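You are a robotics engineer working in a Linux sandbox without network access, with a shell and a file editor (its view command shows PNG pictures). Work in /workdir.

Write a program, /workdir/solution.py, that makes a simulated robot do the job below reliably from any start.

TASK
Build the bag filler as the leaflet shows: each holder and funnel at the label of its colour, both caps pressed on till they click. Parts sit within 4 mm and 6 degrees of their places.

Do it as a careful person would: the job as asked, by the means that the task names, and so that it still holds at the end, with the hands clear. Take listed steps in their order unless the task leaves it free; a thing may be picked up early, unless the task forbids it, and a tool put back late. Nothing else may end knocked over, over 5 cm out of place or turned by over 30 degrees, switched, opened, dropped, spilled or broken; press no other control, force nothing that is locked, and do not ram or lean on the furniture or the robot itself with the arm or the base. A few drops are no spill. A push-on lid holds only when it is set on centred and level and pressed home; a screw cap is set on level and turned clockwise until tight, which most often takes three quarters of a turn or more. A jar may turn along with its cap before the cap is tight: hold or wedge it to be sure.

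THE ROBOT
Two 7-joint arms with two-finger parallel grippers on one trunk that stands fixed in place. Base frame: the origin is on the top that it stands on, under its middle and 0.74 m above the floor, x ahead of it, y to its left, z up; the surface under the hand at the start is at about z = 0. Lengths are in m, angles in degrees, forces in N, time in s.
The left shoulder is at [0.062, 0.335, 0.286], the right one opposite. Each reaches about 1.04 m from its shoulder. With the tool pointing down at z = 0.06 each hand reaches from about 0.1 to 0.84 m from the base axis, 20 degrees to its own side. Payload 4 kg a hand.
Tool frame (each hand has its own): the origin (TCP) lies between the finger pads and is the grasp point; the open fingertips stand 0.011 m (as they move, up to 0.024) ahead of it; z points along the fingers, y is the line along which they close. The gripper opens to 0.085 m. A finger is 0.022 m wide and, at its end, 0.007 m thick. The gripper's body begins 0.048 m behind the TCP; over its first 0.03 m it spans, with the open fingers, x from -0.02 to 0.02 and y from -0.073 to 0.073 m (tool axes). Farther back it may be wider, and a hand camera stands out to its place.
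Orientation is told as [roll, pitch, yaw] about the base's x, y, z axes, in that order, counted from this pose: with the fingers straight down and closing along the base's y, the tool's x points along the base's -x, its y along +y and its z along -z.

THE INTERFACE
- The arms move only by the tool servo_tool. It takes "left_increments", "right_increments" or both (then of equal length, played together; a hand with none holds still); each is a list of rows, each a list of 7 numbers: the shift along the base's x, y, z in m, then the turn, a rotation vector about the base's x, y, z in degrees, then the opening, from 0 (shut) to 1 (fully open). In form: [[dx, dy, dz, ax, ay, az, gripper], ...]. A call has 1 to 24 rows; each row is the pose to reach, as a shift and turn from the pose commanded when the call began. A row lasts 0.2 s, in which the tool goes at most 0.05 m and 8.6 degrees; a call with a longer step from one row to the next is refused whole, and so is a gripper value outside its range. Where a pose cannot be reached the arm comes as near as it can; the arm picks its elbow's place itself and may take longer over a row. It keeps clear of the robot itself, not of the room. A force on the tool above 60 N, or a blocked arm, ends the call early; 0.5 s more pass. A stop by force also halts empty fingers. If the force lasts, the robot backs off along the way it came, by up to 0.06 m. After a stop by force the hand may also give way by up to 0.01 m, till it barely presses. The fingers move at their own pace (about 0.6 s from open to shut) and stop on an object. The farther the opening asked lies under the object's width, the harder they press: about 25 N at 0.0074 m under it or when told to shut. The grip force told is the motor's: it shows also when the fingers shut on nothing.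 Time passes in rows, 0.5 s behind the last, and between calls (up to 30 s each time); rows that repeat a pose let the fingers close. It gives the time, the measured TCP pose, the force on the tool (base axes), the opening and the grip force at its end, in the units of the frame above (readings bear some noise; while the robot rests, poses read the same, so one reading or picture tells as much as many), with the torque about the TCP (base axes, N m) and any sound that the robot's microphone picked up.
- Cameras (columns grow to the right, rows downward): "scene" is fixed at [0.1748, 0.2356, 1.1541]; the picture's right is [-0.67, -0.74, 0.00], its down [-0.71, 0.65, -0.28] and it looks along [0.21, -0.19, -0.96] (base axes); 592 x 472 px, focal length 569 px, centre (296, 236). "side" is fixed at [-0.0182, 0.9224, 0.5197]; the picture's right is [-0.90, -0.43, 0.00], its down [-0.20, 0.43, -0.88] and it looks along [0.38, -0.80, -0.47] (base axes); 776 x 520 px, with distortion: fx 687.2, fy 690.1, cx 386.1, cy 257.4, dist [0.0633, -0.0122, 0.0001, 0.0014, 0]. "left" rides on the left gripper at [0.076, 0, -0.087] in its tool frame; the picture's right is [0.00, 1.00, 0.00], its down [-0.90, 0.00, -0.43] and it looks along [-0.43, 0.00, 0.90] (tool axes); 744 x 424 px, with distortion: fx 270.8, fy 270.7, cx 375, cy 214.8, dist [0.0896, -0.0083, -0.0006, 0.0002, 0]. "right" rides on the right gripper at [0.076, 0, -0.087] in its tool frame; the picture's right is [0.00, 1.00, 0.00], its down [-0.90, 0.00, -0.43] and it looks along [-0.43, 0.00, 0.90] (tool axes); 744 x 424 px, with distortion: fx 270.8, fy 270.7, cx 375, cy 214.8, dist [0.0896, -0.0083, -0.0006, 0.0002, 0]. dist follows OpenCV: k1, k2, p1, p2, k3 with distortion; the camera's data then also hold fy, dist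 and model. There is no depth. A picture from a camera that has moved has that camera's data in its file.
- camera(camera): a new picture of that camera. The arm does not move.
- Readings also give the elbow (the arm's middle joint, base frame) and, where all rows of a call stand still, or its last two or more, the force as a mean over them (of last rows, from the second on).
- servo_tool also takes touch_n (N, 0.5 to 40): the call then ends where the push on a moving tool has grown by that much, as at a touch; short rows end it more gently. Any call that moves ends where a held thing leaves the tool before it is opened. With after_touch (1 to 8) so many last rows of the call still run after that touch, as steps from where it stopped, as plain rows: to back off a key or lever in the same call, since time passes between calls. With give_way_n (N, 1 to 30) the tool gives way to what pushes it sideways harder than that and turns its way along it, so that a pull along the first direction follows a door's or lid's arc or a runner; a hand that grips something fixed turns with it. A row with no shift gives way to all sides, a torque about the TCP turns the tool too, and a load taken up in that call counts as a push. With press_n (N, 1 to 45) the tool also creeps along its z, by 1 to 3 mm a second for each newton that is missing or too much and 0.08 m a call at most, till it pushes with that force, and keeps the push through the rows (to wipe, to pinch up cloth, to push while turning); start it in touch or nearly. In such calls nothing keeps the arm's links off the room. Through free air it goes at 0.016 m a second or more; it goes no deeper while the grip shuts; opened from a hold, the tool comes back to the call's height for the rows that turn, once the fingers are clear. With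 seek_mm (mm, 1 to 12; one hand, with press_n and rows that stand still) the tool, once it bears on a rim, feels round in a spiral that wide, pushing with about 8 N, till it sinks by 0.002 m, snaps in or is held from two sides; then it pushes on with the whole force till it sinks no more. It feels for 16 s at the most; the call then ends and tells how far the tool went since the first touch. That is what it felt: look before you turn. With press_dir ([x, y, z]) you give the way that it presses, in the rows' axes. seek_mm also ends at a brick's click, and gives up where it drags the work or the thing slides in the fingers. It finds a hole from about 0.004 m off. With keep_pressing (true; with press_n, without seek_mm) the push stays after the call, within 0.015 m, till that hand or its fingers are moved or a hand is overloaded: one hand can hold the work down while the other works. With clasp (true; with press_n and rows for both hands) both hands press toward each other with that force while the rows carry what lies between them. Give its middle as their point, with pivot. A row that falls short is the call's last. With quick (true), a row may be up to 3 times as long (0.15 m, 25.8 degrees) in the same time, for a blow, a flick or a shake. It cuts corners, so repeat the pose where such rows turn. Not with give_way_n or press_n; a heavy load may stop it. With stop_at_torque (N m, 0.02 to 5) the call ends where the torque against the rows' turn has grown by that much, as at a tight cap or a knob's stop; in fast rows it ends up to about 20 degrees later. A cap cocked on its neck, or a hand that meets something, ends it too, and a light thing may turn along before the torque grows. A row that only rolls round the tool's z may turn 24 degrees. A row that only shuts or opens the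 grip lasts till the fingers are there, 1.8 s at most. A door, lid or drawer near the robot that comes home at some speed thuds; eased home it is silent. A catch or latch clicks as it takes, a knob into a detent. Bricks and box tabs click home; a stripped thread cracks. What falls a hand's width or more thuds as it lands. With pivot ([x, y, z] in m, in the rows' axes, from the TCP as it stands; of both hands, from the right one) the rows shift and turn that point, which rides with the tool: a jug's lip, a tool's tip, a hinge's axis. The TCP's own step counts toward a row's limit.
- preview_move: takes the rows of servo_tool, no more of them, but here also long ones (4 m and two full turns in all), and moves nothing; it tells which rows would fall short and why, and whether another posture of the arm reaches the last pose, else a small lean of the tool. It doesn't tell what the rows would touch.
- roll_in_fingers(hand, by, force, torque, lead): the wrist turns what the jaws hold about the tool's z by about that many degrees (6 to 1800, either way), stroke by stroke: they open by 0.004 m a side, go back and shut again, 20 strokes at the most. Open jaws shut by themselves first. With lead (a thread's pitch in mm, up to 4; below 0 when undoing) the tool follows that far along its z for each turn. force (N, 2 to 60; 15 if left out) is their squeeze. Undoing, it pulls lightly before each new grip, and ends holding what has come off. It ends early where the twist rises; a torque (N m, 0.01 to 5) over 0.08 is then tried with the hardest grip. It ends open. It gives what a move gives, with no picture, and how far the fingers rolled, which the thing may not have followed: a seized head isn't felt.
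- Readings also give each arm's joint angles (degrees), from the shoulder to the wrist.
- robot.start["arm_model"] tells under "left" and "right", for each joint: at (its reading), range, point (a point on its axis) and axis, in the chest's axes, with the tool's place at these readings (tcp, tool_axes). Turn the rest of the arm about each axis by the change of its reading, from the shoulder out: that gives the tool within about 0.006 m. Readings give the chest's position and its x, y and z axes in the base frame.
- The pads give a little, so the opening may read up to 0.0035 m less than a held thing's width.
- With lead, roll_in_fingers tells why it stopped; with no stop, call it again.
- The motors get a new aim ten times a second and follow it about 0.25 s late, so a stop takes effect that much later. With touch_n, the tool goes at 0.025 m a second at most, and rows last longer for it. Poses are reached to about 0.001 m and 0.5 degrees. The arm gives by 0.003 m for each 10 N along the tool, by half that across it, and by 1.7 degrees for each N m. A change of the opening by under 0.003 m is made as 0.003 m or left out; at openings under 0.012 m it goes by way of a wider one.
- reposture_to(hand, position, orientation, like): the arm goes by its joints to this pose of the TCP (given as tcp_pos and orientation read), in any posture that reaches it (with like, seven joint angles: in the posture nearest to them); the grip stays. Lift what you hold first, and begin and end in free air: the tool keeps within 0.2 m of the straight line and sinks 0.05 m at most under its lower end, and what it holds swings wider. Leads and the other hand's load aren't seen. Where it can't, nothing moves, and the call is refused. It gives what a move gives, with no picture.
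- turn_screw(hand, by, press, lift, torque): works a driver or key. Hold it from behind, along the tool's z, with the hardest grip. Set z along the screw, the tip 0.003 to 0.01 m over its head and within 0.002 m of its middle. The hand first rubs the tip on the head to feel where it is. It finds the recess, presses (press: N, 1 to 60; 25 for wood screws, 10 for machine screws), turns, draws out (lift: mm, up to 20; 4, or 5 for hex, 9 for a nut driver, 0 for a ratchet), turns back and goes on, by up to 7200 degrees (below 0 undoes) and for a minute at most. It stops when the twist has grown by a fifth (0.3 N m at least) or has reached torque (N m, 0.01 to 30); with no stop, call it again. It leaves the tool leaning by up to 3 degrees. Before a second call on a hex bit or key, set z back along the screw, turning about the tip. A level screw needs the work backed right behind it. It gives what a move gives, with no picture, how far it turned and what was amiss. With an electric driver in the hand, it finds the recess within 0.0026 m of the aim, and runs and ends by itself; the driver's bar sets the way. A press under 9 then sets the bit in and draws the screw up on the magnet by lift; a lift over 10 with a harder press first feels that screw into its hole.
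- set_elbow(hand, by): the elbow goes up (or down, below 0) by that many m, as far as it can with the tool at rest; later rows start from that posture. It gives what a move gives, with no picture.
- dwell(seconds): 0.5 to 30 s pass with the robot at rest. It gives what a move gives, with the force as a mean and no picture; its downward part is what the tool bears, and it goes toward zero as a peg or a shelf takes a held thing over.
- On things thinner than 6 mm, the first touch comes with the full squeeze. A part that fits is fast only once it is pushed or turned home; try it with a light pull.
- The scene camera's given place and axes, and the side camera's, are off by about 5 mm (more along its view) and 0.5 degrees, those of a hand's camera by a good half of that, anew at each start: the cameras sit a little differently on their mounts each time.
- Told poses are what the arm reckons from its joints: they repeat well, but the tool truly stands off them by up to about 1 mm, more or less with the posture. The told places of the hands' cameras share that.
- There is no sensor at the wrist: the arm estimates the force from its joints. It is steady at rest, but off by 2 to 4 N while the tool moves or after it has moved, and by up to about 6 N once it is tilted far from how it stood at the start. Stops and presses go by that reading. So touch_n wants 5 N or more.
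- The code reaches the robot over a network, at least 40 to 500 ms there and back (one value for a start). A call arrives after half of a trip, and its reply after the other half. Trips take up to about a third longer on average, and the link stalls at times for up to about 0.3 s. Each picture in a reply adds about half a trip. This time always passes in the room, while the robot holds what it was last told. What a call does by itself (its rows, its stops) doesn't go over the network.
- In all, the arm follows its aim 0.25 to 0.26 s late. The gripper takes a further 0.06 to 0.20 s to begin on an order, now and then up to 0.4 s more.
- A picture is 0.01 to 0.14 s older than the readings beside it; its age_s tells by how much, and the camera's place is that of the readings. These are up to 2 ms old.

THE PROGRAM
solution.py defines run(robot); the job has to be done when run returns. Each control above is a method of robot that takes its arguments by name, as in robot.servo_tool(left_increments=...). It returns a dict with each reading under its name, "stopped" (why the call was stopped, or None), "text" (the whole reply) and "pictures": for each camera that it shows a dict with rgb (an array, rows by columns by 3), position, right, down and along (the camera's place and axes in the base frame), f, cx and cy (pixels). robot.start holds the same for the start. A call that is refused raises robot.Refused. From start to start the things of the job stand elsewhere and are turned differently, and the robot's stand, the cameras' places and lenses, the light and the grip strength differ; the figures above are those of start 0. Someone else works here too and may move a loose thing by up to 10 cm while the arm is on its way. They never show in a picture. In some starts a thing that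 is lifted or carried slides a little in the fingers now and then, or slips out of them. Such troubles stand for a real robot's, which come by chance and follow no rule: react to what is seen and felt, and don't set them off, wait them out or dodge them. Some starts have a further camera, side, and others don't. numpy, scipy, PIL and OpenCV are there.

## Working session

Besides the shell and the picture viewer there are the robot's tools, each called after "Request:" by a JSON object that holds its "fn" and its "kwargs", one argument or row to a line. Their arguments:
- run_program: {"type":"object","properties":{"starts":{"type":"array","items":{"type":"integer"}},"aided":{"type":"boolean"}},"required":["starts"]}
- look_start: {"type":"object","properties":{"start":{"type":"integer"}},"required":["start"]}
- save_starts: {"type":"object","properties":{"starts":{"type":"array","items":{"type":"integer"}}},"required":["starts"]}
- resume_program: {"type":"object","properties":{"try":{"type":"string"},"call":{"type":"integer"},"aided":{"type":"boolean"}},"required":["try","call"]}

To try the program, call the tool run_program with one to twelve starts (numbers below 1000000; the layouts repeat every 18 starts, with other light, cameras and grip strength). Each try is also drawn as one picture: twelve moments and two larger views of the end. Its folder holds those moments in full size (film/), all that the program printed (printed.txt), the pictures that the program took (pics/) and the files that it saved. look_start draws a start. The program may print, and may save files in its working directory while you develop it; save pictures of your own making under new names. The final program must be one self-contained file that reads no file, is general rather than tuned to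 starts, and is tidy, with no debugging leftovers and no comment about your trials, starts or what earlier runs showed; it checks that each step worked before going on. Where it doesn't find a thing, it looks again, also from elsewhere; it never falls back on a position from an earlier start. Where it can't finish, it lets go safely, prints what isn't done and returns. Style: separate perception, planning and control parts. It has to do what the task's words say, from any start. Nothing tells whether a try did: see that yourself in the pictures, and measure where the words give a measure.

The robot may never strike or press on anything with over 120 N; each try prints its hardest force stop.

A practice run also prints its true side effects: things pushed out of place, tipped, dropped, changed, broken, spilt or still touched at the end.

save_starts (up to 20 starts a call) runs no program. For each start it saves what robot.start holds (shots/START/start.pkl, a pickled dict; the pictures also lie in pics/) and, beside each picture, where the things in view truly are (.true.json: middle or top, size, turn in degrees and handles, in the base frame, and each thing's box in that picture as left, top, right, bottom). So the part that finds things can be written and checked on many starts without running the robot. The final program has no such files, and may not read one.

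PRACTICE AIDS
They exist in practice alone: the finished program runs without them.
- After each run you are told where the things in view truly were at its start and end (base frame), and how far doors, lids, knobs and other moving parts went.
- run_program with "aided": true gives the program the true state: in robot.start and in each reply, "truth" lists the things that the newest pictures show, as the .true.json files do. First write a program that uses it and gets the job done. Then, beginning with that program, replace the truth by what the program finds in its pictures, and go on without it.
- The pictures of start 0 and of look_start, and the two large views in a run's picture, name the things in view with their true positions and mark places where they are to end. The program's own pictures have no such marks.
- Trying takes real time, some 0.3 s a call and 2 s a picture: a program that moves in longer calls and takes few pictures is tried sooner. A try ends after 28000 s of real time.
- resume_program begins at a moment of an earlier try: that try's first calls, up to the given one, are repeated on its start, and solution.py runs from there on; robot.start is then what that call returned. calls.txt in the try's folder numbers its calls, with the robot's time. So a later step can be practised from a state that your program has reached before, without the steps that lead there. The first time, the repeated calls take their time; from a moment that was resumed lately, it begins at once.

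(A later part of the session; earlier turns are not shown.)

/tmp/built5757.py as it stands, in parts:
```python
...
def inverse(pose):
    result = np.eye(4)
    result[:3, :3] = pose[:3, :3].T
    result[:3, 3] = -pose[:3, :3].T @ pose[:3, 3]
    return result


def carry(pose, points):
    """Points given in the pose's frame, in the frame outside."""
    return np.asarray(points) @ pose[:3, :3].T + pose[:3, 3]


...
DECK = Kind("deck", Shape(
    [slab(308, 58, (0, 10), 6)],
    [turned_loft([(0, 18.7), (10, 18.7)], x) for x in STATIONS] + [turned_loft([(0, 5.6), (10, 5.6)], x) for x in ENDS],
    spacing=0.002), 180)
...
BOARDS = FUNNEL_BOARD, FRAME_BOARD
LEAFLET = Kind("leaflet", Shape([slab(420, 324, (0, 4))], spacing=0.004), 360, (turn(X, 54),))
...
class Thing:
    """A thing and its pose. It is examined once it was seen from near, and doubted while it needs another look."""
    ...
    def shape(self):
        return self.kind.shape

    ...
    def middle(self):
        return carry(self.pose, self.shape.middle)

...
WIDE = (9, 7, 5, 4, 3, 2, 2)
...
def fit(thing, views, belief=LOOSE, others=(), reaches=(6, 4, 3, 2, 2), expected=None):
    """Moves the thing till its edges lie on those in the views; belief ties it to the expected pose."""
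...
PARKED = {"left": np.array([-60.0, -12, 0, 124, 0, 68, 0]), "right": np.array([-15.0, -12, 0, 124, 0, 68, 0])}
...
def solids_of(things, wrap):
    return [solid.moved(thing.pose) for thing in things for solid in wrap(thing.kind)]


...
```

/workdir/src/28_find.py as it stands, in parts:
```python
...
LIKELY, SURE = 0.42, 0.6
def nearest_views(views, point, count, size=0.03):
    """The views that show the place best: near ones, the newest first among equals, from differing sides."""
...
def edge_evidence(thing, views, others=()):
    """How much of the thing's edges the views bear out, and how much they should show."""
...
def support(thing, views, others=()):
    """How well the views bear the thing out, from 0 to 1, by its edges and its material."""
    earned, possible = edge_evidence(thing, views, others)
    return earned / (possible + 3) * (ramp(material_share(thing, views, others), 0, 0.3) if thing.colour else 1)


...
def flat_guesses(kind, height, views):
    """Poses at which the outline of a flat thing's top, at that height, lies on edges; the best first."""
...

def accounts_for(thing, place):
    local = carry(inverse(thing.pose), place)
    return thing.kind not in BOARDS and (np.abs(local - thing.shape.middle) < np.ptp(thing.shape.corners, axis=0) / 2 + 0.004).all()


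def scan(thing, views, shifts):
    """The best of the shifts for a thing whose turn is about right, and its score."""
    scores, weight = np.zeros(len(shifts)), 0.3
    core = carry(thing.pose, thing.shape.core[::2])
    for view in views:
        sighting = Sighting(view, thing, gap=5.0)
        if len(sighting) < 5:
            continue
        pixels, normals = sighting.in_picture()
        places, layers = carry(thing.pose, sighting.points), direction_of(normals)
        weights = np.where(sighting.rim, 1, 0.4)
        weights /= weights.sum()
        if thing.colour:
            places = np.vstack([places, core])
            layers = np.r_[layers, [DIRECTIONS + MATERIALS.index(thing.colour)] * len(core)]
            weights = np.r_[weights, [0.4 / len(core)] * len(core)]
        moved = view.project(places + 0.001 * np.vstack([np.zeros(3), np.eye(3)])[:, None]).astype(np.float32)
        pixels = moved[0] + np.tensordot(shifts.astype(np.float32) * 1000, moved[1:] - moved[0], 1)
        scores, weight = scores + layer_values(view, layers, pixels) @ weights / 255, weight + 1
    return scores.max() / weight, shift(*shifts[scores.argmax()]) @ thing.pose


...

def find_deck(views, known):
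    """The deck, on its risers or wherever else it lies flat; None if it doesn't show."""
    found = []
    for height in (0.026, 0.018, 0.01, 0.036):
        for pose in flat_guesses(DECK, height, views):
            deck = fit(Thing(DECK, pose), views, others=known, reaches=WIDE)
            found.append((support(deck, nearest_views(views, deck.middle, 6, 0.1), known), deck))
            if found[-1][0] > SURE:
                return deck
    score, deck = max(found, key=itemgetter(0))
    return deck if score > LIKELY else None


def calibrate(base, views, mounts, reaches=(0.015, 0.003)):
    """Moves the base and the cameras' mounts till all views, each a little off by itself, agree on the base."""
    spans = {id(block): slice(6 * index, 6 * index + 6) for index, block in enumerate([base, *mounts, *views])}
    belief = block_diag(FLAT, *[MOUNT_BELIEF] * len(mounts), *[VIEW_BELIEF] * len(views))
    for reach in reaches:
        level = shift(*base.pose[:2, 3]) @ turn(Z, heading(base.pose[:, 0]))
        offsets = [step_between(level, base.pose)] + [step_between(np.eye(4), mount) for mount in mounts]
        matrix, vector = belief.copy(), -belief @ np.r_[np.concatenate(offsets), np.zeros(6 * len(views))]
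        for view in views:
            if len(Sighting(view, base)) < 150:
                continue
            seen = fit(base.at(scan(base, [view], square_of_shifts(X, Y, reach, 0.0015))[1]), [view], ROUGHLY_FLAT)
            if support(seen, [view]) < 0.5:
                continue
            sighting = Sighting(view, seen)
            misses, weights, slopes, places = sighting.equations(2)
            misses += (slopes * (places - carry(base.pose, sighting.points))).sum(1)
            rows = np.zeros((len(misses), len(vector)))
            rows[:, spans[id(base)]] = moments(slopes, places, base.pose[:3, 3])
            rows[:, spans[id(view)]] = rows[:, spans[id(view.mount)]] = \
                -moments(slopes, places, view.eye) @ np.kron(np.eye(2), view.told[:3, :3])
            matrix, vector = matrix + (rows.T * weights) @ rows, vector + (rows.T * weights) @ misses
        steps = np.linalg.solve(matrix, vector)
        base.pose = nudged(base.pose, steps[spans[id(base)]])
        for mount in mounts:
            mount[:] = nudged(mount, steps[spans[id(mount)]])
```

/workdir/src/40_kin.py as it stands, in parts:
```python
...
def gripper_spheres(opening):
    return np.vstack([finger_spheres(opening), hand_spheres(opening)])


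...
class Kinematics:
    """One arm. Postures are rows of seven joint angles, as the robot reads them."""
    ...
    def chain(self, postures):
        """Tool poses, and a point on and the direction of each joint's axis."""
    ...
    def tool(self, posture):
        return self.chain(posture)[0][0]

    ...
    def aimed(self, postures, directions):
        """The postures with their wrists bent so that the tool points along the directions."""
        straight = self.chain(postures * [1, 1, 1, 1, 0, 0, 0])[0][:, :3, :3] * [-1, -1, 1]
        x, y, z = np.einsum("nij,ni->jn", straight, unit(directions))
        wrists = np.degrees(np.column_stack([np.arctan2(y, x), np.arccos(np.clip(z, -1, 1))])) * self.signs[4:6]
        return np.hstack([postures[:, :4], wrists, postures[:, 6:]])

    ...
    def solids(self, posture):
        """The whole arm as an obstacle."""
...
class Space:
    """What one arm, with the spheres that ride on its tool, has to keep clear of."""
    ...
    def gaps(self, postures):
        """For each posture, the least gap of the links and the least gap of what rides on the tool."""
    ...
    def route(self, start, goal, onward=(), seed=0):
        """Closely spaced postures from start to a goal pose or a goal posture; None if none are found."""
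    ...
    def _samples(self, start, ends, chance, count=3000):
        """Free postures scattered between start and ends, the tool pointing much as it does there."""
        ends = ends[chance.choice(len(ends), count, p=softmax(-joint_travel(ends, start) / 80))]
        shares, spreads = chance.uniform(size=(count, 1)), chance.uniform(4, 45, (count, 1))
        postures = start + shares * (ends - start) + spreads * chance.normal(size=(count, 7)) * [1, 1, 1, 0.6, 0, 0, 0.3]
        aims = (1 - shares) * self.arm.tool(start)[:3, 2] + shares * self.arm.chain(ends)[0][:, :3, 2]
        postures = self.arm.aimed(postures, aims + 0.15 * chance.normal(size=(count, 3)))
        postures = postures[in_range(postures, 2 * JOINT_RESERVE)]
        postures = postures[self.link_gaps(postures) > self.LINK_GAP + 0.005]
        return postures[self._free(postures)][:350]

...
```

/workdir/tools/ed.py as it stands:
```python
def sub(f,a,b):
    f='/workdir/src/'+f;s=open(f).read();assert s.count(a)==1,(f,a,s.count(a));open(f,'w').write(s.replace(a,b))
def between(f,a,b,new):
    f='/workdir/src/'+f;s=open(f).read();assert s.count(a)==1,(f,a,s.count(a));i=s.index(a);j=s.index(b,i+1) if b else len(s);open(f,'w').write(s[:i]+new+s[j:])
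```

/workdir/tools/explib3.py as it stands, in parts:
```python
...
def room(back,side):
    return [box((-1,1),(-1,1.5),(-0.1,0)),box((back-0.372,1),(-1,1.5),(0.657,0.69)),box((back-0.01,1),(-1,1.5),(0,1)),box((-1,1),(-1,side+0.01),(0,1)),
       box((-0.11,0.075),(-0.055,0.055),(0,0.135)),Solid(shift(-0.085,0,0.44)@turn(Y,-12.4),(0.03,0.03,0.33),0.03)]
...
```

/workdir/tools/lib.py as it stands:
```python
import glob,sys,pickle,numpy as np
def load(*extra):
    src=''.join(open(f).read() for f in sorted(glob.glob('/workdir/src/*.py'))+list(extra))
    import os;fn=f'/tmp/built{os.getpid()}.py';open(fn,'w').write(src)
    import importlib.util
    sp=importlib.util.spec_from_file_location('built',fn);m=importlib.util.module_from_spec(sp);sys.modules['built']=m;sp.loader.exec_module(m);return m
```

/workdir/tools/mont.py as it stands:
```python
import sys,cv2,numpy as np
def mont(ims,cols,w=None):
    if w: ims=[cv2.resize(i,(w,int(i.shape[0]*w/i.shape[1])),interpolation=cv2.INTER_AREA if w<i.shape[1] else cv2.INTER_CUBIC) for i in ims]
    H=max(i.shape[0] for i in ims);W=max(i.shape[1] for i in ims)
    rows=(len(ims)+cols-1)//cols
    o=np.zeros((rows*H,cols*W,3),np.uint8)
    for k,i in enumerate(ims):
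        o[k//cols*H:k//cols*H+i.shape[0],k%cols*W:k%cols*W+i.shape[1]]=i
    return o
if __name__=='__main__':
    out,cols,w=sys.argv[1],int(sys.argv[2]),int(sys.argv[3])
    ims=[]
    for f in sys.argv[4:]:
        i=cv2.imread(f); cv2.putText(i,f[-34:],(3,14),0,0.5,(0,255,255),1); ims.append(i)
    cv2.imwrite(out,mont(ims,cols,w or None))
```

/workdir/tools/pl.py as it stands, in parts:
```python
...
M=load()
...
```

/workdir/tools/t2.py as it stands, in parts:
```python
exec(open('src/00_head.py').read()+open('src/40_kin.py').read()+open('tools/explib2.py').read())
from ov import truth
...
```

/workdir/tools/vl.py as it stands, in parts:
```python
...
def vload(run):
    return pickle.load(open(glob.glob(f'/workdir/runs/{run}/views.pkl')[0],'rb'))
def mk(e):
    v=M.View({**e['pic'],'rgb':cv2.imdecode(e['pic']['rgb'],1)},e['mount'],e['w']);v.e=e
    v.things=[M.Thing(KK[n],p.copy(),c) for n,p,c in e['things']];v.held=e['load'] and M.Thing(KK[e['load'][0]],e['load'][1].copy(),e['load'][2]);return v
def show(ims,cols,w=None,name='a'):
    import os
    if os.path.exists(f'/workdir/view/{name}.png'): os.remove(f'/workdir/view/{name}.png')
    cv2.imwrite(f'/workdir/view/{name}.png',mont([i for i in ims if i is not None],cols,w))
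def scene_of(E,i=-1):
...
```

```bash
cd /workdir && cat src/60_hand.py; cat tools/dbg.py tools/build.sh tools/vl.py tools/ed.py
```

```text
# ======================================================================================================
# Control: one hand
# ======================================================================================================

class Setback(Exception):
    """A step did not work out; the job looks again, at the place if one is given, and goes on from what it sees."""

    def __init__(self, reason, place=None):
        super().__init__(reason)
        self.place = place


class Defeat(Exception):
    """The job can't be finished."""


@dataclass
class Load:
    """What a hand holds, how it holds it now, and the stance in which it took it."""
    thing: Thing
    grip: Grip
    origin: Stance


class Link:
    """The robot, and its newest readings."""

    def __init__(self, robot):
        self.robot, self.readings = robot, robot.start

    def call(self, control, **arguments):
        self.readings = getattr(self.robot, control)(**arguments)
        return self.readings


class Hand:
    """One arm with its gripper. The aim is the pose that the robot was last told, from which it counts its rows."""

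    EMPTY_ROW, LOADED_ROW, ROW_DEGREES, MOST_ROWS = 0.036, 0.018, 6.5, 23
    GIVE = np.array([0.00015, 0.00015, 0.0003])

    def __init__(self, link, name):
        self.link, self.name, self.arm = link, name, Kinematics(name)
        self.aim, self.asked_opening = self.pose, FULL_OPENING
        self.load, self.snapped = None, False

    def read(self, what):
        return self.link.readings[f"{self.name}_{what}"]

    @property
    def pose(self):
        pose = shift(*self.read("tcp_pos"))
        pose[:3, :3] = Rotation.from_euler("xyz", self.read("orientation"), degrees=True).as_matrix()
        return pose @ TOOL_DOWN

    @property
    def posture(self):
        return np.array(self.read("joint angles"))

    @property
    def opening(self):
        return self.read("grip_width")

    def is_at(self, goal, metres=0.004, degrees=2.0):
        return are_near(self.pose, goal, metres, degrees)

    def _call(self, control, goal, **arguments):
        """Makes a call that ends at the goal unless it is stopped; gives the reason of a stop, or ''."""
        reply = self.link.call(control, **arguments)
        stopped = reply["stopped"] or ""
        reached = not stopped and self.is_at(goal, 0.002, 1.0)
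        self.aim = nudged(goal, 0.2 * step_between(goal, self.pose)) if reached else self.pose
        self.snapped |= any(sound in str(reply.get("heard")) for sound in ("snap", "click"))
        if self.load and self.opening < self.load.grip.width - 0.0055:
            name, self.load = self.load.thing.kind.name, None
            raise Setback(f"the {name} has slipped out of the {self.name} hand", self.pose[:3, 3])
        return stopped

    def servo(self, poses, **options):
        """Takes the tool through the poses, one row each."""
        grip = float(np.clip(self.asked_opening / FULL_OPENING, 0, 1))
        steps = [step_between(self.aim, pose) for pose in poses]
        rows = [[*step[:3].tolist(), *np.degrees(step[3:]).tolist(), grip] for step in steps]
        return self._call("servo_tool", poses[-1], **{f"{self.name}_increments": rows}, **options)

    def glide(self, poses, **options):
        """Takes the tool through any number of poses, and brings it to rest."""
        for first in range(0, len(poses), self.MOST_ROWS):
            piece = list(poses[first:first + self.MOST_ROWS])
            stopped = self.servo(piece + piece[-1:], **options)
            if stopped:
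                return stopped
        return ""

    def feel(self, goal, row, newtons):
        """Takes the tool straight towards the goal till it meets that much force; whether it did."""
        return bool(self.glide(pose_line(self.aim, goal, row, 2.0), touch_n=newtons))

    def move(self, goal):
        """Takes the tool straight to the goal, through free air."""
        for _ in range(3):
            start = self.aim
            self._mind(self.glide(pose_line(start, goal, 0.02, 4.0)), start)
            if self.is_at(goal, 0.002, 1.0):
                return
        raise Setback(f"the {self.name} hand doesn't get where it should")

    def _mind(self, stopped, came_from):
        """Backs off from whatever has stopped the arm in free air."""
        if stopped and "left the tool" not in stopped:
            place = self.pose[:3, 3]
            self.glide(pose_line(self.aim, came_from, 0.01, 2.0)[:3])
            raise Setback(f"the {self.name} arm has met something", place)

    def press(self, newtons, **options):
        """Pushes down with that force, then eases off where the tool has got to."""
        self.servo([self.aim] * 10, press_n=newtons, press_dir=[0, 0, -1], **options)
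        pose = self.pose
        self.aim = pose @ shift(*-self.GIVE * (self.read("force") @ pose[:3, :3]))
        self.glide(pose_line(self.aim, pose, 0.003, 2.0))

    def set_opening(self, opening):
        self.asked_opening = opening
        self.servo([self.aim] * 2)

    def reposture(self, posture):
        """Takes the arm to the posture by its joints; whether the robot would."""
        start, goal = self.aim, self.arm.tool(posture)
        angles = Rotation.from_matrix((goal @ TOOL_DOWN)[:3, :3]).as_euler("xyz", degrees=True)
        try:
            self._mind(self._call("reposture_to", goal, hand=self.name, position=goal[:3, 3].tolist(),
                                  orientation=angles.tolist(), like=posture.tolist()), start)
        except self.link.robot.Refused:
            return False
        return True

    def _rows_along(self, route):
        """The tool poses of a route, thinned out to what the arm covers in one row each."""
        metres = self.LOADED_ROW if self.load else self.EMPTY_ROW
        poses = [pose for a, b in itertools.pairwise([self.aim, *self.arm.chain(route)[0]])
                 for pose in pose_line(a, b, metres / 3, self.ROW_DEGREES / 3)]
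        rows = [self.aim]
        for pose, following in itertools.pairwise(poses):
            if not are_near(rows[-1], following, metres, self.ROW_DEGREES):
                rows.append(pose)
        return rows[1:] + poses[-1:]

    def _run(self, space, route, arrived):
        """Runs a route, putting the elbow back on it where it has drifted, till it ends or the arm falls short."""
        done = 0
        while done < len(route):
            count = space.safe_drift(self.posture, route[done:])
            if count:
                done += count
                rows = [self.aim, *self._rows_along(route[done - count:done])]
                stopped = self.glide(rows[1:])
                self._mind(stopped, rows[max(np.argmin([apart(row, self.pose)[0] for row in rows]) - 2, 0)])
                if stopped:
                    return
            else:
                ahead = range(min(done + 10, len(route)), done, -1)
                done = next((end for end in ahead if space.passable(self.posture, route[end - 1])), done + 1)
            drifted = not arrived() if done == len(route) else np.abs(self.posture - route[done - 1]).max() > 6
            if (drifted or not count) and not self.reposture(route[done - 1]):
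                return

    def travel(self, space, goal, onward=()):
        """Goes to a pose (or a posture) through free air, ending so that the onward poses can be reached."""
        def arrived():
            if np.ndim(goal) == 1:
                return np.abs(self.arm.links(self.posture)[1] - self.arm.links(goal)[1]).max() < 0.04
            return self.is_at(goal) and space.lead_on(self.posture, onward, space.LEAST_LINK_GAP)[0]

        for attempt in range(4):
            if arrived():
                return True
            route = space.route(self.posture, goal, onward, seed=attempt)
            if route is not None:
                self._run(space, space.lowered(self.posture, route) if self.load else route, arrived)
            elif attempt:
                return False
        return arrived()


# ---------------- development hooks (not part of the final file)
import pickle,time,traceback
_LOG=open('log.txt','w');_VIEWS=[];_S={'truth':[],'n':0,'job':None,'t0':time.time()}
def L(*a): print(*a,file=_LOG,flush=True)
def _mm(v): return np.round(np.asarray(v)*1000,1).tolist()
_KN={'filler base':BASE,'funnel deck':DECK,'locking cap':CAP,'upright':UPRIGHT,'stopper':STOPPER}
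def _err(thing):
    c=[t for t in _S['truth'] if (_KN.get(t['name']) or {'holder':HOLDER,'funnel':FUNNEL}.get(t['name'].split()[-1])) is thing.kind]
    if not c: return ''
    t=min(c,key=lambda t:np.linalg.norm(thing.middle-t['centre']))
    return f"err{_mm(thing.middle-t['centre'])} tilt {angle_between(thing.pose[:3,2],Z):.1f}/{t['tilt']}"+(f" dyaw {(heading(thing.pose[:,0])-t['yaw']+90)%180-90:.1f}" if thing.kind.period else '')
_call=Link.call
def _logged(s,c,**a):
    t=s.readings['time'];_S['n']+=1;h=a.get('hand') or ('left' if 'left_increments' in a else 'right')
    try: o=_call(s,c,**a)
    except s.robot.Refused as e: L('   REFUSED',c,str(e)[:200]);raise
    L('  ',_S['n'],c[:5],h[0],len(a.get(h+'_increments',[])),{k:v for k,v in a.items() if 'incr' not in k and k not in('hand','position','orientation','like')} or '',f"t{o['time']:.0f}",_mm(o[h+'_tcp_pos']),'F',o[h+'_force'],'w',round(o[h+'_grip_width']*1000,1),(o['stopped'] or '').split(': ',1)[-1].replace('the force on the tool changed by as much as was asked','TOUCH').split('; the comm')[0][:150],{k:v for k,v in o.items() if k not in _KEYS and 'allow' not in k and 'mean' not in k and 'stopped' not in k and 'so far' not in k} or '')
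    return o
Link.call=_logged
def _look(s,hand):
    o=s.link.robot.camera(camera=hand.name);_S['n']+=1;_S['truth']=o.get('truth') or [];p=o['pictures'][hand.name]
    _VIEWS.append(dict(n=_S['n'],tag=traceback.extract_stack()[-2].name,hand=hand.name,pic={**p,'rgb':cv2.imencode('.png',np.asarray(p['rgb'],np.uint8))[1]},truth=o.get('truth'),w=hand.opening,tool=hand.pose,q={k:h.posture for k,h in s.hands.items()},mount=s.mounts[hand.name].copy(),
        things=[(t.kind.name,t.pose.copy(),t.colour) for t in s.scene.things] if s.scene else [],load=hand.load and (hand.load.thing.kind.name,hand.pose@inverse(hand.load.grip.tool),hand.load.thing.colour)))
    L('  ',_S['n'],'LOOK',hand.name[0],'view',len(_VIEWS)-1,_VIEWS[-1]['tag'])
    return View(p,s.mounts[hand.name],hand.opening)
Scout.look=_look
def _wrap(name):
    f=globals()[name]
    def g(thing,*a,**k):
        sc,seen=f(thing,*a,**k);L('     ',name,thing.kind.name,round(float(sc),2),'moved',_mm(seen.middle-thing.middle),round(apart(seen.pose,thing.pose)[1],1),_err(seen));return sc,seen
    globals()[name]=g
_wrap('followed')
_sih=seen_in_hand
def seen_in_hand(thing,view,downs):
    seen=_sih(thing,view,downs);L('      inhand',thing.kind.name,round(float(support(seen,[view])),2),'moved',_mm(seen.middle-thing.middle),round(apart(seen.pose,thing.pose)[1],1),_err(seen));return seen
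_nt=next_transfer
def next_transfer(scene,chance=None):
    t0=time.process_time();tr=_nt(scene,chance)
    if tr: a,b=tr.taking,tr.setting;L('PLAN call',_S['n'],tr.thing.colour,tr.thing.kind.name,tr.thing.middle.round(3),'->',tr.slot.name if tr.slot else b.thing.middle.round(3),a.hand,'grip',GRIPS[a.thing.kind].index(a.grip)//24,f"tilts {tilts_of(a.tool):.0f}/{tilts_of(b.tool):.0f} cpu {time.process_time()-t0:.0f} real {time.time()-_S['t0']:.0f}")
    return tr
_si=Setback.__init__
def _si2(s,r,place=None): _si(s,r,place);L('SETBACK',r)
Setback.__init__=_si2
_run=run
def run(robot):
    global _KEYS
    _KEYS=set(robot.start)
    try: _run(robot)
    finally:
        pickle.dump(_VIEWS,open('views.pkl','wb'));print('calls',_S['n'],'views',len(_VIEWS),'cpu',round(time.process_time()),'real',round(time.time()-_S['t0']))
_idf=Scene.identify
def _idf2(s,thing,views):
    t0=time.process_time();_idf(s,thing,views);r=thing in s.loose;L('IDENT',thing.kind.name,r,len(views),'views',thing.middle.round(3),'sup %.2f'%support(thing,views,s.others(thing)),_err(thing),'cpu %.0f'%(time.process_time()-t0));return r
Scene.identify=_idf2
_rev=Scene.revise
def _rev2(s,views,anyhow=True):
    t0=time.process_time();old=list(s.things);_rev(s,views,anyhow)
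    L('REVISE',len(views),'views cpu %.0f'%(time.process_time()-t0),'gone',[t.kind.name for t in old if t not in s.things],'new',[(t.kind.name,t.middle.round(3).tolist(),round(float(support(t,nearest_views(views,t.middle,6),s.others(t))),2),_err(t),t.doubted) for t in s.things if t not in old and (len(old)>4 or t.doubted)][:4],'missing',[k.name for k,_ in s.missing()])
Scene.revise=_rev2

_low=Space.lowered
def _low2(s,start,route):
    r=_low(s,start,route);f=lambda q:(s.arm.chain(q)[0][:,2,3]*1000).round()
    L('      lowered mean z %.0f -> %.0f'%(f(route).mean(),f(r).mean()),len(route),len(r));return r
Space.lowered=_low2
_notice=Scene.notice
def _notice2(s,view,but=None):
    r=_notice(s,view,but)
    if r: L('NOTICE',[(t.kind.name,t.middle.round(3).tolist(),_err(t)) for t in s.loose if t.doubted and t is not but])
    return r
Scene.notice=_notice2
#!/bin/bash
cd /workdir; if [ "$1" = final ]; then cat src/*.py > solution.py; else cat src/*.py tools/dbg.py $1 > solution.py; fi; python3 -m py_compile solution.py && wc -l solution.py
from pl import *
KK={k.name:k for k in vars(M).values() if isinstance(k,M.Kind)}
def vload(run):
    return pickle.load(open(glob.glob(f'/workdir/runs/{run}/views.pkl')[0],'rb'))
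def mk(e):
    v=M.View({**e['pic'],'rgb':cv2.imdecode(e['pic']['rgb'],1)},e['mount'],e['w']);v.e=e
    v.things=[M.Thing(KK[n],p.copy(),c) for n,p,c in e['things']];v.held=e['load'] and M.Thing(KK[e['load'][0]],e['load'][1].copy(),e['load'][2]);return v
def show(ims,cols,w=None,name='a'):
    import os
    if os.path.exists(f'/workdir/view/{name}.png'): os.remove(f'/workdir/view/{name}.png')
    cv2.imwrite(f'/workdir/view/{name}.png',mont([i for i in ims if i is not None],cols,w))
def scene_of(E,i=-1):
    V=[mk(e) for e in E[:18]];room=M.read_room(V);T=mk(E[i]).things
    s=M.Scene.__new__(M.Scene);s.room=room;s.base=T[0];s.steps=M.leaflet_steps(M.label_colours(s.base,V)[1]);s.slots=[x for st in s.steps for x in st]
    s.fixtures=T[1:4];s.loose=[];s.seated={}
    for t in T[4:]:
        sl=[x for x in s.slots if s.is_in(t,x) and x not in s.seated]
        if sl: s.seated[sl[0]]=t
        else: s.loose.append(t)
    return s
def sub(f,a,b):
    f='/workdir/src/'+f;s=open(f).read();assert s.count(a)==1,(f,a,s.count(a));open(f,'w').write(s.replace(a,b))
def between(f,a,b,new):
    f='/workdir/src/'+f;s=open(f).read();assert s.count(a)==1,(f,a,s.count(a));i=s.index(a);j=s.index(b,i+1) if b else len(s);open(f,'w').write(s[:i]+new+s[j:])
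```

```bash
cd /workdir && cat src/70_job.py
```

```text
# ======================================================================================================
# Control: looking and getting about
# ======================================================================================================

SURVEY = {
    "right": [(0.42, -0.34, 180), (0.42, -0.14, 180), (0.42, 0.06, 180), (0.28, 0.02, 180), (0.28, -0.16, 180),
              (0.28, -0.36, 180), (0.33, -0.36, 90), (0.33, -0.2, 90), (0.33, -0.04, 90)],
    "left": [(0.42, 0.2, 180), (0.42, 0.45, 180), (0.42, 0.68, 180), (0.28, 0.7, 180), (0.28, 0.48, 180),
             (0.28, 0.24, 180), (0.33, 0.22, 270), (0.33, 0.4, 270), (0.33, 0.58, 270)]}
SURVEY_SHIFTS = ((0, 0, 0), (-0.04, -0.08, 35), (0.07, 0.08, -35))


class Scout:
    """Takes the hands through free air, and keeps the scene up to date from their cameras."""

    def __init__(self, robot):
        self.link = Link(robot)
        self.hands = {name: Hand(self.link, name) for name in HANDS}
        self.mounts = {name: np.eye(4) for name in HANDS}
        self.room = read_room([View(robot.start["pictures"][name], self.mounts[name], FULL_OPENING) for name in HANDS])
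        self.scene, self.survey_shifts = None, itertools.cycle(SURVEY_SHIFTS)

    def look(self, hand):
        picture = self.link.robot.camera(camera=hand.name)["pictures"][hand.name]
        return View(picture, self.mounts[hand.name], hand.opening)

    def space(self, hand, wary=False):
        """The hand's obstacles. When wary, they cover the whole table as high as a missing part may stand."""
        idle = self.hands[other_hand(hand.name)]
        solids = self.room.solids + idle.arm.solids(idle.posture)
        if self.scene is None:
            solids += self.room.unseen(UPRIGHT.shape.high[2]) + self.room.unseen_leaflet
        else:
            solids += solids_of(self.scene.things, rough_solids)
            if wary and self.scene.missing():
                solids += self.room.unseen(max(kind.shape.high[2] for kind, _ in self.scene.missing()))
        riders = gripper_spheres(hand.opening)
        return Space(hand.arm, solids, np.vstack([riders, load_spheres(hand.load)]) if hand.load else riders)

    def park(self, hand):
        return hand.travel(self.space(hand, wary=True), PARKED[hand.name])

    def alone(self, name):
        """That hand, with the other arm out of its way."""
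        hand, idle = self.hands[name], self.hands[other_hand(name)]
        if not self.park(idle):
            self.park(hand)
            self.park(idle)
        return hand

    def go(self, hand, goal, onward=()):
        if not hand.travel(self.space(hand), goal, onward):
            raise Setback(f"the {hand.name} arm found no way")

    def views_from(self, name, choices):
        """For each list of tool poses, a view from the first that the hand can get to."""
        hand, views = self.alone(name), []
        for poses in choices:
            space = self.space(hand, wary=True)
            free = sphere_gaps(space.solids, poses, space.riders) > TRAVEL_GAP
            if any(hand.travel(space, pose) for pose in itertools.compress(poses, free)):
                views.append(self.look(hand))
        return views

    def nearer_hand(self, place):
        return min(HANDS, key=lambda name: np.linalg.norm(self.hands[name].arm.shoulder - place))

    def views_of(self, target, distances, bearings=(-50, 50), name=None):
        """Views of a place from several sides, by default with the nearer hand. Bearing 0 looks out from its shoulder."""
        name = name or self.nearer_hand(target)
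        outward = heading(target - self.hands[name].arm.shoulder)
        return self.views_from(name, [viewpoints(target, distances, outward + bearing) for bearing in bearings])

    def survey(self):
        """Views of the whole table, each time from other places."""
        dx, dy, turned = next(self.survey_shifts)
        return [view for name, stations in SURVEY.items() for view in self.views_from(name, [
            [shift(x + dx, y + dy, z) @ turn(Z, yaw + turned) @ TOOL_DOWN for z in (0.21, 0.25, 0.29)]
            for x, y, yaw in stations])]

    def explore(self):
        """Finds the room, the base, the cameras' true mounts and all parts."""
        views, mounts, base = [], list(self.mounts.values()), None
        for _ in SURVEY_SHIFTS:
            if base is None:
                views += self.survey()
                base = find_base(views)
        if base is None:
            raise Defeat("the base is nowhere to be seen")
        self.room = read_room(views)
        calibrate(base, views, mounts)
        self.scene = Scene(self.room, base, views)
        self.scene.revise(views, anyhow=False)
        views += [view for name in HANDS for view in self.views_of(base.middle, (0.2, 0.24, 0.28), (-80, 0, 80), name)]
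        calibrate(base, views, mounts, (0.006, 0.002))
        self.scene.refit(views)
        self.search(views)

    def look_round(self, place):
        """Revises the scene from views round the place, and gives them."""
        views = self.views_of(place * [1, 1, 0], (0.25, 0.29, 0.33, 0.38), (-75, 0, 75))
        self.scene.revise(views)
        return views

    def look_over(self):
        """Revises the scene from views of the filler from all round."""
        middle = self.scene.base.middle + 0.1 * Z
        self.scene.revise([view for name in HANDS for view in self.views_of(middle, (0.24, 0.28, 0.32), (-70, 40), name)])

    def search(self, views):
        """Settles all doubts, and adds views of the whole table to those given for as long as something is missing."""
        for surveys_left in range(len(SURVEY_SHIFTS), -1, -1):
            for _ in range(3):
                doubted = [thing for thing in self.scene.loose if thing.doubted]
                views += [view for thing in doubted for view in self.inspect(thing)]
                if doubted and self.scene.missing():
                    self.scene.revise(views)
            if not self.scene.missing() and not self.scene.base.doubted:
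                return
            if surveys_left:
                views += self.survey()
                self.scene.revise(views)
        raise Defeat(f"the {next(iter(self.scene.missing()), (BASE,))[0].name} is nowhere to be seen")

    def inspect(self, thing):
        """Has a close look, from all round, at how a loose thing rests, and gives the views."""
        views, first = [], self.nearer_hand(thing.middle)
        for name in (first, other_hand(first)):
            if len(views) < 3:
                views += self.views_of(thing.middle, (0.16, 0.19, 0.23, 0.28), (-130, -45, 45, 130), name)
        self.scene.identify(thing, views)
        return views


# ======================================================================================================
# Control: taking and setting parts
# ======================================================================================================

SQUEEZE, TOUCH, ENTRY_HEIGHT = 0.008, 6.0, 0.006


class Fitter:
    """Carries out transfers, and checks each part of them."""

    def __init__(self, scout):
        self.scout, self.scene = scout, scout.scene

    def carry_out(self, transfer):
        hand = self.scout.alone(transfer.taking.hand)
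        self.take(hand, transfer.taking)
        self.put(hand, transfer.setting, transfer.slot)

    def take(self, hand, stance):
        thing = stance.thing
        self.scout.go(hand, stance.hover, [stance.tool, stance.above])
        hand.set_opening(stance.opening)
        view = self.scout.look(hand)
        self._expect(thing, self.scene.still_has(thing, view, 0.006), "is not as it was seen before")
        if self.scene.notice(view, but=thing):
            raise Setback(f"something near the {thing.kind.name} seems to have been moved")
        hand.move(stance.hover)
        try:
            self._grasp(hand, stance)
        except Setback:
            self._let_go(hand, stance)
            raise
        hand.move(stance.above)

    def _grasp(self, hand, stance):
        thing, width = stance.thing, stance.grip.width
        hand.feel(stance.tool, 0.005, TOUCH)
        self._expect(thing, hand.is_at(stance.tool, 0.003), "can't be reached with the fingers")
        self._expect(thing, self.scene.still_has(thing, self.scout.look(hand), 0.003), "isn't between the fingers")
        hand.set_opening(max(width - SQUEEZE, 0))
        self._expect(thing, -0.0045 < hand.opening - width < 0.003, "has not been gripped properly")
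        x, _, z = carry(inverse(stance.tool), hand.pose[:3, 3])
        self._expect(thing, not hand.feel(shift(z=0.012) @ hand.aim, 0.004, 2 * TOUCH) or hand.opening < width - 0.0055,
                     "doesn't come free")
        self.scene.loose.remove(thing)
        grip = Grip(stance.grip.tool @ shift(x, 0, z), width)
        hand.load = Load(thing, grip, replace(stance, grip=grip, thing=thing.at(thing.pose)))

    @staticmethod
    def _expect(thing, condition, otherwise):
        if not condition:
            thing.doubted = True
            raise Setback(f"the {thing.kind.name} {otherwise}")

    def _let_go(self, hand, stance):
        hand.load = None
        hand.set_opening(stance.opening)
        clear = shift(*stance.back) @ hand.aim
        if hand.feel(shift(*0.02 * unit(stance.back)) @ hand.aim, 0.005, 2 * TOUCH):
            hand.set_opening(min(stance.opening + 0.008, FULL_OPENING))
        hand.move(clear)

    def _lined_up(self, hand, stance, slot):
        """The stance, set right for how the load sits in the fingers and, given a slot, for where that is."""
        view, load = self.scout.look(hand), hand.load
        downs = [-Z, -hand.pose[:3, :3] @ load.origin.tool[2, :3]]
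        held = seen_in_hand(load.thing.at(hand.pose @ inverse(load.origin.grip.tool)), view,
                            downs[:1 + (angle_between(*downs) > 10)])
        grip = load.grip = Grip(inverse(held.pose) @ hand.pose, load.grip.width)
        goal = self.scene.locate(slot, view, held) if slot else stance.thing
        if goal is None:
            raise Setback(f"the place for the {slot.name} is not where it was", stance.thing.middle)
        lined = replace(stance, grip=grip, thing=goal)
        dx, dy, dz = lined.tool[:3, 3] - stance.tool[:3, 3]
        if np.hypot(dx, dy) < 0.006 and dz > -0.008 and apart(lined.tool, stance.tool)[1] < 5:
            return lined
        fresh = Planner(self.scene).setting(hand.name, grip, goal)
        if fresh is None:
            raise Setback(f"the {goal.kind.name} has moved too far in the fingers")
        hand.move(shift(z=max(fresh.above[2, 3] - hand.aim[2, 3], 0.005)) @ hand.aim)
        self.scout.go(hand, fresh.above, [fresh.tool, fresh.hover])
        return fresh

    def put(self, hand, stance, slot=None):
        thing, sighted = hand.load.thing, slot
        if slot and slot.kind is DECK:
            if not any(hand.travel(self.scout.space(hand), stance.above @ shift(y=aside)) for aside in (0.07, -0.07)):
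                raise Setback("the base can't be seen past the deck")
            stance, sighted = self._lined_up(hand, stance, slot), None
        self.scout.go(hand, stance.above, [stance.tool, stance.hover])
        stance = self._lined_up(hand, stance, sighted)
        if slot:
            stance = self._insert(hand, stance, slot, sighted)
        else:
            self._lower(hand, stance, 0)
        self._release(hand, stance, stance.thing.pose)
        if slot:
            self.confirm(hand, thing, slot)
        else:
            thing.doubted = not self.scene.still_has(thing, self.scout.look(hand), 0.006)

    def _release(self, hand, stance, pose):
        """Lets go of the load, which stays at that pose but is doubted till it has been seen there."""
        thing = hand.load.thing
        thing.pose, thing.examined, thing.doubted = pose, False, True
        self.scene.loose.append(thing)
        self._let_go(hand, stance)

    @staticmethod
    def _lower(hand, stance, depth):
        """Lowers the load till it rests on something; how far above its goal that is."""
        hand.move(shift(z=depth + ENTRY_HEIGHT) @ stance.tool)
        hand.feel(shift(z=-0.01) @ stance.tool, 0.002, TOUCH)
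        return hand.pose[2, 3] - stance.tool[2, 3]

    def _insert(self, hand, stance, slot, sighted):
        """Lowers the load into the slot; where it lands on the rim, the hand feels round for the way in."""
        for spiral in (3, 5, 5):
            hand.move(shift(z=slot.depth + ENTRY_HEIGHT) @ stance.tool)
            stance = self._lined_up(hand, stance, sighted)
            if self._lower(hand, stance, slot.depth) > SEATED_METRES:
                hand.press(9, seek_mm=spiral)
            if hand.pose[2, 3] - stance.tool[2, 3] < min(slot.depth / 2, 0.008):
                return stance
            hand.feel(shift(z=stance.tool[2, 3] + slot.depth + ENTRY_HEIGHT - hand.aim[2, 3]) @ hand.aim, 0.004, 2 * TOUCH)
        raise Setback(f"the {slot.name} would not go in")

    def confirm(self, hand, thing, slot):
        """Sees that the thing sits in the slot."""
        view = self.scout.look(hand)
        self._expect(thing, self.scene.sits_in(thing, slot, view), "doesn't sit right in its place")
        self.scene.notice(view, but=thing)
        self.seat(thing, slot, [hand.name, other_hand(hand.name)])

    def seat(self, thing, slot, names):
        """Counts the thing as in its place; a cap only once one of the hands has pressed it home."""
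        if slot.short:
            planner, cap = Planner(self.scene, [thing]), thing.at(levelled(thing.pose))
            stance = next(filter(None, (planner.setting(name, FINGERTIPS_OVER_CAP, cap, 10) for name in names)), None)
            self._expect(thing, stance and self._press_home(stance, self.scene.part_in(slot)), "would not click on")
        self.scene.seat(thing, slot)

    def _press_home(self, stance, seated):
        """Presses on a cap with the shut fingertips; whether it clicked, or is home already."""
        hand = self.scout.alone(stance.hand)
        self.scout.go(hand, stance.hover, [stance.tool])
        hand.set_opening(0)
        hand.move(stance.tool)
        hand.snapped = False
        hand.feel(shift(z=-2 * PRESS_RUN) @ stance.tool, 0.002, TOUCH)
        hand.press(24)
        if not hand.snapped:
            hand.press(40)
        height = hand.pose[2, 3] - (seated.pose @ FINGERTIPS_OVER_CAP.tool)[2, 3] + PRESS_RUN
        hand.move(stance.hover)
        return hand.snapped or abs(height) < 0.001

    def unload(self, hand):
        """Sets what the hand holds back where it was taken, or else at a free spot, or else down as it is."""
        load, planner = hand.load, Planner(self.scene)
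        hand.feel(shift(z=0.03) @ hand.aim, 0.005, 2 * TOUCH)
        places = itertools.chain([load.origin.thing], planner.rests(load.thing, hand.name))
        stance = next(filter(None, (planner.setting(hand.name, load.grip, place) for place in places)), None)
        with contextlib.suppress(Setback):
            if stance:
                self.put(hand, stance)
        if hand.load:
            hand.travel(self.scout.space(hand), shift(z=0.03) @ load.origin.above)
            hand.feel(shift(z=-hand.aim[2, 3]) @ hand.aim, 0.005, TOUCH)
            self._release(hand, load.origin, hand.pose @ inverse(load.grip.tool))


# ======================================================================================================
# Control: the job
# ======================================================================================================

MOST_TRIES_A_PART = 12


class Job:
    """Fills the slots step by step, and after a setback goes on from what the cameras then show."""

    def __init__(self, robot):
        self.scout = Scout(robot)
        self.checked = False

    def make_sure(self, place):
        """Frees the hands, and looks closely at whatever is in doubt, or is next and doesn't simply stand."""
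        scene = self.scout.scene
        self.free_hands()
        views = [] if place is None else self.scout.look_round(place)
        self.scout.search(views)
        for thing, slot in itertools.product(scene.loose, scene.open_slots()):
            if slot.takes(thing) and not thing.examined and (thing.pose[2, 2] < 0.995 or scene.is_in(thing, slot)):
                thing.doubted = True
        self.scout.search(views)

    def advance(self, chance):
        """Brings one part into its slot or towards it; when all slots are filled, looks the filler over."""
        scene, fitter = self.scout.scene, Fitter(self.scout)
        if not scene.open_slots():
            self.scout.look_over()
            self.checked = not scene.open_slots()
            return
        for thing, slot in itertools.product(scene.loose, scene.open_slots()):
            if scene.is_in(thing, slot):
                fitter.seat(thing, slot, HANDS)
                return
        transfer = next_transfer(scene, chance)
        if transfer is None:
            raise Setback(f"no way was found to bring the {scene.open_slots()[0].name} to its place")
        fitter.carry_out(transfer)

    def free_hands(self):
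        for hand in self.scout.hands.values():
            if hand.load:
                Fitter(self.scout).unload(hand)

    def build(self):
        place, tries, most_seated = None, 0, 0
        while not self.checked:
            if tries == MOST_TRIES_A_PART:
                raise Defeat("there have been too many setbacks in a row")
            try:
                if self.scout.scene is None:
                    self.scout.explore()
                self.make_sure(place)
                self.advance(np.random.default_rng(tries) if tries > 2 else None)
                place = None
            except Setback as setback:
                print(f"Setback: {setback}.")
                place = setback.place
            seated = len(self.scout.scene.seated) if self.scout.scene else 0
            tries, most_seated = 0 if seated > most_seated else tries + 1, max(most_seated, seated)

    def finish(self):
        """Lets go, takes the hands out of the way and tells what isn't done."""
        for step in (self.free_hands, *(partial(self.scout.park, hand) for hand in self.scout.hands.values())):
            with contextlib.suppress(Setback):
                step()
        scene = self.scout.scene
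        undone = [slot.name for slot in scene.slots if slot not in scene.seated] if scene else ["all parts"]
        print(f"Not in place: {', '.join(undone)}." if undone else "The bag filler is built.")


def run(robot):
    job = Job(robot)
    try:
        job.build()
    except Defeat as defeat:
        print(f"Giving up: {defeat}.")
    job.finish()
```

```bash
cd /workdir && ls runs | tail -20; ls runs/016_start7 | head -20; cat tools/pl.py; cat tools/t_b.py; ls shots | head -30
```

```text
010_start3
010_start4
010_start6
010_start8
010_start9
011_start1
012_start1
013_start1
014_start1
014_start5
015_start0
015_start1
015_start2
015_start5
016_start0
016_start1
016_start14
016_start2
016_start5
016_start7
calls.txt
film
film.png
log.txt
pics
printed.txt
solution.py
views.pkl
"""perception test helpers"""
import sys;sys.path.insert(0,'/workdir/tools')
from lib import *
import cv2,time,glob
from mont import mont
M=load()
KN={'filler base':'BASE','funnel deck':'DECK','locking cap':'CAP','upright':'UPRIGHT','stopper':'STOPPER','funnel board':'FUNNEL_BOARD','filler frame board':'FRAME_BOARD','filler leaflet':'LEAFLET'}
def kind_of(t): return getattr(M,KN.get(t['name']) or t['name'].split()[-1].upper())
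def views_of(path):
    L=pickle.load(open(path,'rb'));mounts={h:np.eye(4) for h in M.HANDS};V=[]
    for e in L:
        if e['hand'] not in mounts: continue
        v=M.View(e['pic'],mounts[e['hand']],e['w'][e['hand']]);v.tag=e['tag'];v.hand=e['hand'];v.truth=e['truth'];V.append(v)
    return V,mounts
def all_truth(V):
    a={}
    for v in V:
        for t in v.truth or []: a[t['name'],tuple(t['centre'])]=t
    return list(a.values())
def tthing(t):
    k=kind_of(t);c=t['name'].split()[0]
    return M.Thing(k,M.shift(*t['centre'][:2],t['foot_top_z'][0])@M.turn(M.Z,t['yaw'])@k.shape.resting(k.tips[0]),c if c in M.COLOURS else '')
def draw(v,things,scale=4,pad=12,others=(),gamma=0.7,full=False):
    S=[M.Sighting(v,t,[o for o in list(things)+list(others) if o is not t]) for t in things];S=[s for s in S if len(s)]
    if not S and not full: return None
    if full: lo=np.zeros(2,int);hi=np.array([744,424])
    else: px=np.vstack([s.in_picture()[0] for s in S]);lo=np.maximum(px.min(0)-pad,0).astype(int);hi=(px.max(0)+pad).astype(int)
    im=v.rgb[lo[1]:hi[1],lo[0]:hi[0],::-1]
    if scale>20: scale=min(8,scale/max(im.shape[:2]))
    im=cv2.resize(im,None,fx=scale,fy=scale,interpolation=cv2.INTER_CUBIC);im=(255*(im/255)**gamma).astype('uint8')
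    for s in S:
        for p,a,r in zip(s.in_picture()[0],s.agreement(),s.rim):
            q=(p-lo+0.5)*scale-0.5;cv2.circle(im,(int(round(q[0])),int(round(q[1]))),1 if r and scale>1.5 else 0,(255,0,255) if a<0.4 else (255,255,0),-1)
    return im
from vl import *
E=vload('016_start1');i=max(k for k,e in enumerate(E) if e['n']<=395);s=scene_of(E,i+1);e=E[i]
arm=M.Kinematics('right');idle=M.Kinematics('left')
sp=M.Space(arm,s.room.solids+idle.solids(M.PARKED['left'])+M.solids_of(s.things,M.rough_solids),M.gripper_spheres(0.078))
for q in arm.postures(e['tool']):
    t0=time.time();r=sp.route(q,M.PARKED['right']);print(q.round(),np.round(sp.gaps(q),3).ravel(),r is not None and len(r),round(time.time()-t0,1))
0
1
10
11
12
13
14
15
16
17
2
3
4
5
6
7
8
9
```

```bash
cd /workdir/tools && cat > /tmp/e1.py <<'EOF'
from ed import *
between('28_find.py','def accounts_for(thing, place):','def scan(','''def accounts_for(thing, place):
    """Whether the place lies in the thing or, if that is the leaflet, behind it."""
    local = carry(inverse(thing.pose), place)
    if thing.kind is LEAFLET:
        local[2] = max(local[2], 0)
    return thing.kind not in BOARDS and (np.abs(local - thing.shape.middle) < np.ptp(thing.shape.corners, axis=0) / 2 + 0.004).all()


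''')
between('28_find.py','def find_deck(','def calibrate(','''def find_deck(views, known):
    """The deck, on its risers or wherever else it lies flat; None if it doesn't show."""
    def merit(deck):
        earned, possible = edge_evidence(deck, nearest_views(views, deck.middle, 6, 0.1), known)
        return earned - 0.35 * possible

    decks = [fit(Thing(DECK, pose), views, others=known, reaches=WIDE)
             for height in (0.026, 0.018, 0.01, 0.036) for pose in flat_guesses(DECK, height, views)]
    for deck in sorted(decks, key=merit, reverse=True):
        score = support(deck, nearest_views(views, deck.middle, 6, 0.1), known)
        if score > LIKELY and not any(accounts_for(thing, deck.middle) for thing in known):
            deck.doubted = score < SURE
            return deck
    return None


''')
EOF
python3 /tmp/e1.py && cat > t_b.py <<'EOF'
from vl import *
import sys
for run in ['016_start7','016_start0','016_start14','016_start2']:
    E=vload(run);V=[mk(e) for e in E[:18]]
    for v in V: v.mount=E[30]['mount'] if False else v.mount
    T=mk(E[19]).things;known=T[:4]
    t0=time.time();d=M.find_deck(V,known)
    tr=[t for e in E[:18] for t in (e['truth'] or []) if t['name']=='funnel deck'][0]
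    print(run,d.middle.round(3),tr['centre'],d.doubted,round(M.support(d,M.nearest_views(V,d.middle,6,0.1),known),2),round(time.time()-t0,1))
EOF
export OMP_NUM_THREADS=1; python3 t_b.py
```

```text
[  5.  79. -79.  61.  15.  75. -94.] [0.055 0.047] 56 2.7
[  8.  71. -60.  61.  -5.  74. -82.] [0.057 0.047] 47 1.2
[ 12.  65. -45.  61. -20.  76. -73.] [0.059 0.047] 38 1.0
[ 17.  61. -29.  61. -33.  80. -65.] [0.06  0.047] 34 1.1
[-165.  -60.  151.   63.  -33.   81.  -64.] [0.061 0.047] False 3.7
[ 30.  57.   0.  62. -55.  91. -55.] [0.061 0.047] 33 0.5
[ 42.  59.  29.  63. -74. 104. -49.] [0.059 0.047] 37 0.4
[-140.  -60. -151.   61.  -73.  106.  -48.] [0.059 0.047] 57 0.3Traceback (most recent call last):
  File "/tmp/e1.py", line 1, in <module>
    from ed import *
ModuleNotFoundError: No module named 'ed'
```

```bash
cd /workdir/tools && export PYTHONPATH=/workdir/tools OMP_NUM_THREADS=1 && cp t_b.py t_route.py && python3 /tmp/e1.py && cat > t_b.py <<'EOF'
from vl import *
import sys
for run in ['016_start7','016_start0','016_start14','016_start2']:
    E=vload(run);V=[mk(e) for e in E[:18]]
    for v in V: v.mount=E[19]['mount'] if False else v.mount
    T=mk(E[19]).things;known=T[:4]
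    t0=time.time();d=M.find_deck(V,known)
    tr=[t for e in E[:18] for t in (e['truth'] or []) if t['name']=='funnel deck'][0]
    print(run,d.middle.round(3),tr['centre'],d.doubted,round(M.support(d,M.nearest_views(V,d.middle,6,0.1),known),2),round(time.time()-t0,1))
EOF
python3 t_b.py
```

```text
Traceback (most recent call last):
  File "/workdir/tools/t_b.py", line 1, in <module>
    from vl import *
  File "/workdir/tools/vl.py", line 1, in <module>
    from pl import *
  File "/workdir/tools/pl.py", line 4, in <module>
    import cv2,time,glob
ModuleNotFoundError: No module named 'cv2'
```

```bash
cd /workdir/tools && echo "PP=$PYTHONPATH"; export OMP_NUM_THREADS=1; python3 t_b.py
```

```text
016_start7 [0.292 0.341 0.022] [0.292, 0.341, 0.021] True 0.56 14.5
016_start0 [0.368 0.34  0.02 ] [0.369, 0.339, 0.021] True 0.49 13.0
016_start14 [0.339 0.396 0.02 ] [0.338, 0.395, 0.021] True 0.58 13.3
016_start2 [0.3   0.346 0.02 ] [0.3, 0.345, 0.021] False 0.6 14.4
```

```bash
cd /workdir/tools && export OMP_NUM_THREADS=1 && cat > /tmp/e2.py <<'EOF'
import sys;sys.path.insert(0,'/workdir/tools')
from ed import *
between('28_find.py','    for deck in sorted(decks','def calibrate(','''    for deck in sorted(decks, key=merit, reverse=True):
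        if support(deck, nearest_views(views, deck.middle, 6, 0.1), known) > LIKELY \\
                and not any(accounts_for(thing, deck.middle) for thing in known):
            return deck
    return None


''')
between('40_kin.py','        shares, spreads = chance','        postures = self.arm.aimed(','''        shares, spreads = chance.uniform(size=(count, 1)), chance.uniform(4, 45, (count, 1))
        postures = start + shares * (ends - start) + spreads * chance.normal(size=(count, 7)) * [1, 1, 1, 0.6, 0, 0, 0.3]
        postures[::3, 1] *= chance.uniform(size=len(postures[::3]))
        aims = (1 - shares) * self.arm.tool(start)[:3, 2] + shares * self.arm.chain(ends)[0][:, :3, 2]
''')
sub('40_kin.py','''"""Free postures scattered between start and ends, the tool pointing much as it does there."""''','''"""Free postures scattered between start and ends, some with the elbow raised, the tool pointing much as there."""''')
EOF
python3 /tmp/e2.py && cat > t_route.py <<'EOF'
from vl import *
E=vload('016_start1');i=max(k for k,e in enumerate(E) if e['n']<=395);s=scene_of(E,i+1);e=E[i]
arm=M.Kinematics('right');idle=M.Kinematics('left')
sp=M.Space(arm,s.room.solids+idle.solids(M.PARKED['left'])+M.solids_of(s.things,M.rough_solids),M.gripper_spheres(0.078))
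for q in arm.postures(e['tool']):
  if abs(q[0])>100:
    for seed in range(4):
        t0=time.time();r=sp.route(q,M.PARKED['right'],seed=seed);print(q.round(),np.round(sp.gaps(q),3).ravel(),r is not None and len(r),round(time.time()-t0,1))
EOF
python3 t_route.py
```

```text
[-165.  -60.  151.   63.  -33.   81.  -64.] [0.061 0.047] False 2.8
[-165.  -60.  151.   63.  -33.   81.  -64.] [0.061 0.047] False 3.0
[-165.  -60.  151.   63.  -33.   81.  -64.] [0.061 0.047] False 2.7
[-165.  -60.  151.   63.  -33.   81.  -64.] [0.061 0.047] False 2.7
[-140.  -60. -151.   61.  -73.  106.  -48.] [0.059 0.047] 52 0.3
[-140.  -60. -151.   61.  -73.  106.  -48.] [0.059 0.047] 53 0.4
[-140.  -60. -151.   61.  -73.  106.  -48.] [0.059 0.047] 56 0.4
[-140.  -60. -151.   61.  -73.  106.  -48.] [0.059 0.047] 52 0.4
```

```bash
cd /workdir/tools && export OMP_NUM_THREADS=1 && cat > /tmp/e2.py <<'EOF'
import sys;sys.path.insert(0,'/workdir/tools')
from ed import *
sub('40_kin.py','''        postures[::3, 1] *= chance.uniform(size=len(postures[::3]))
''','''        postures[::8, [1, 3]] = chance.normal((0, 124), 8, (len(postures[::8]), 2))
''')
sub('40_kin.py','some with the elbow raised','some with the arm drawn in')
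EOF
python3 /tmp/e2.py && python3 t_route.py
```

```text
[-165.  -60.  151.   63.  -33.   81.  -64.] [0.061 0.047] False 2.8
[-165.  -60.  151.   63.  -33.   81.  -64.] [0.061 0.047] False 2.9
[-165.  -60.  151.   63.  -33.   81.  -64.] [0.061 0.047] False 3.1
[-165.  -60.  151.   63.  -33.   81.  -64.] [0.061 0.047] False 2.8
[-140.  -60. -151.   61.  -73.  106.  -48.] [0.059 0.047] 54 0.3
[-140.  -60. -151.   61.  -73.  106.  -48.] [0.059 0.047] 54 0.3
[-140.  -60. -151.   61.  -73.  106.  -48.] [0.059 0.047] 56 0.3
[-140.  -60. -151.   61.  -73.  106.  -48.] [0.059 0.047] 53 0.3
```

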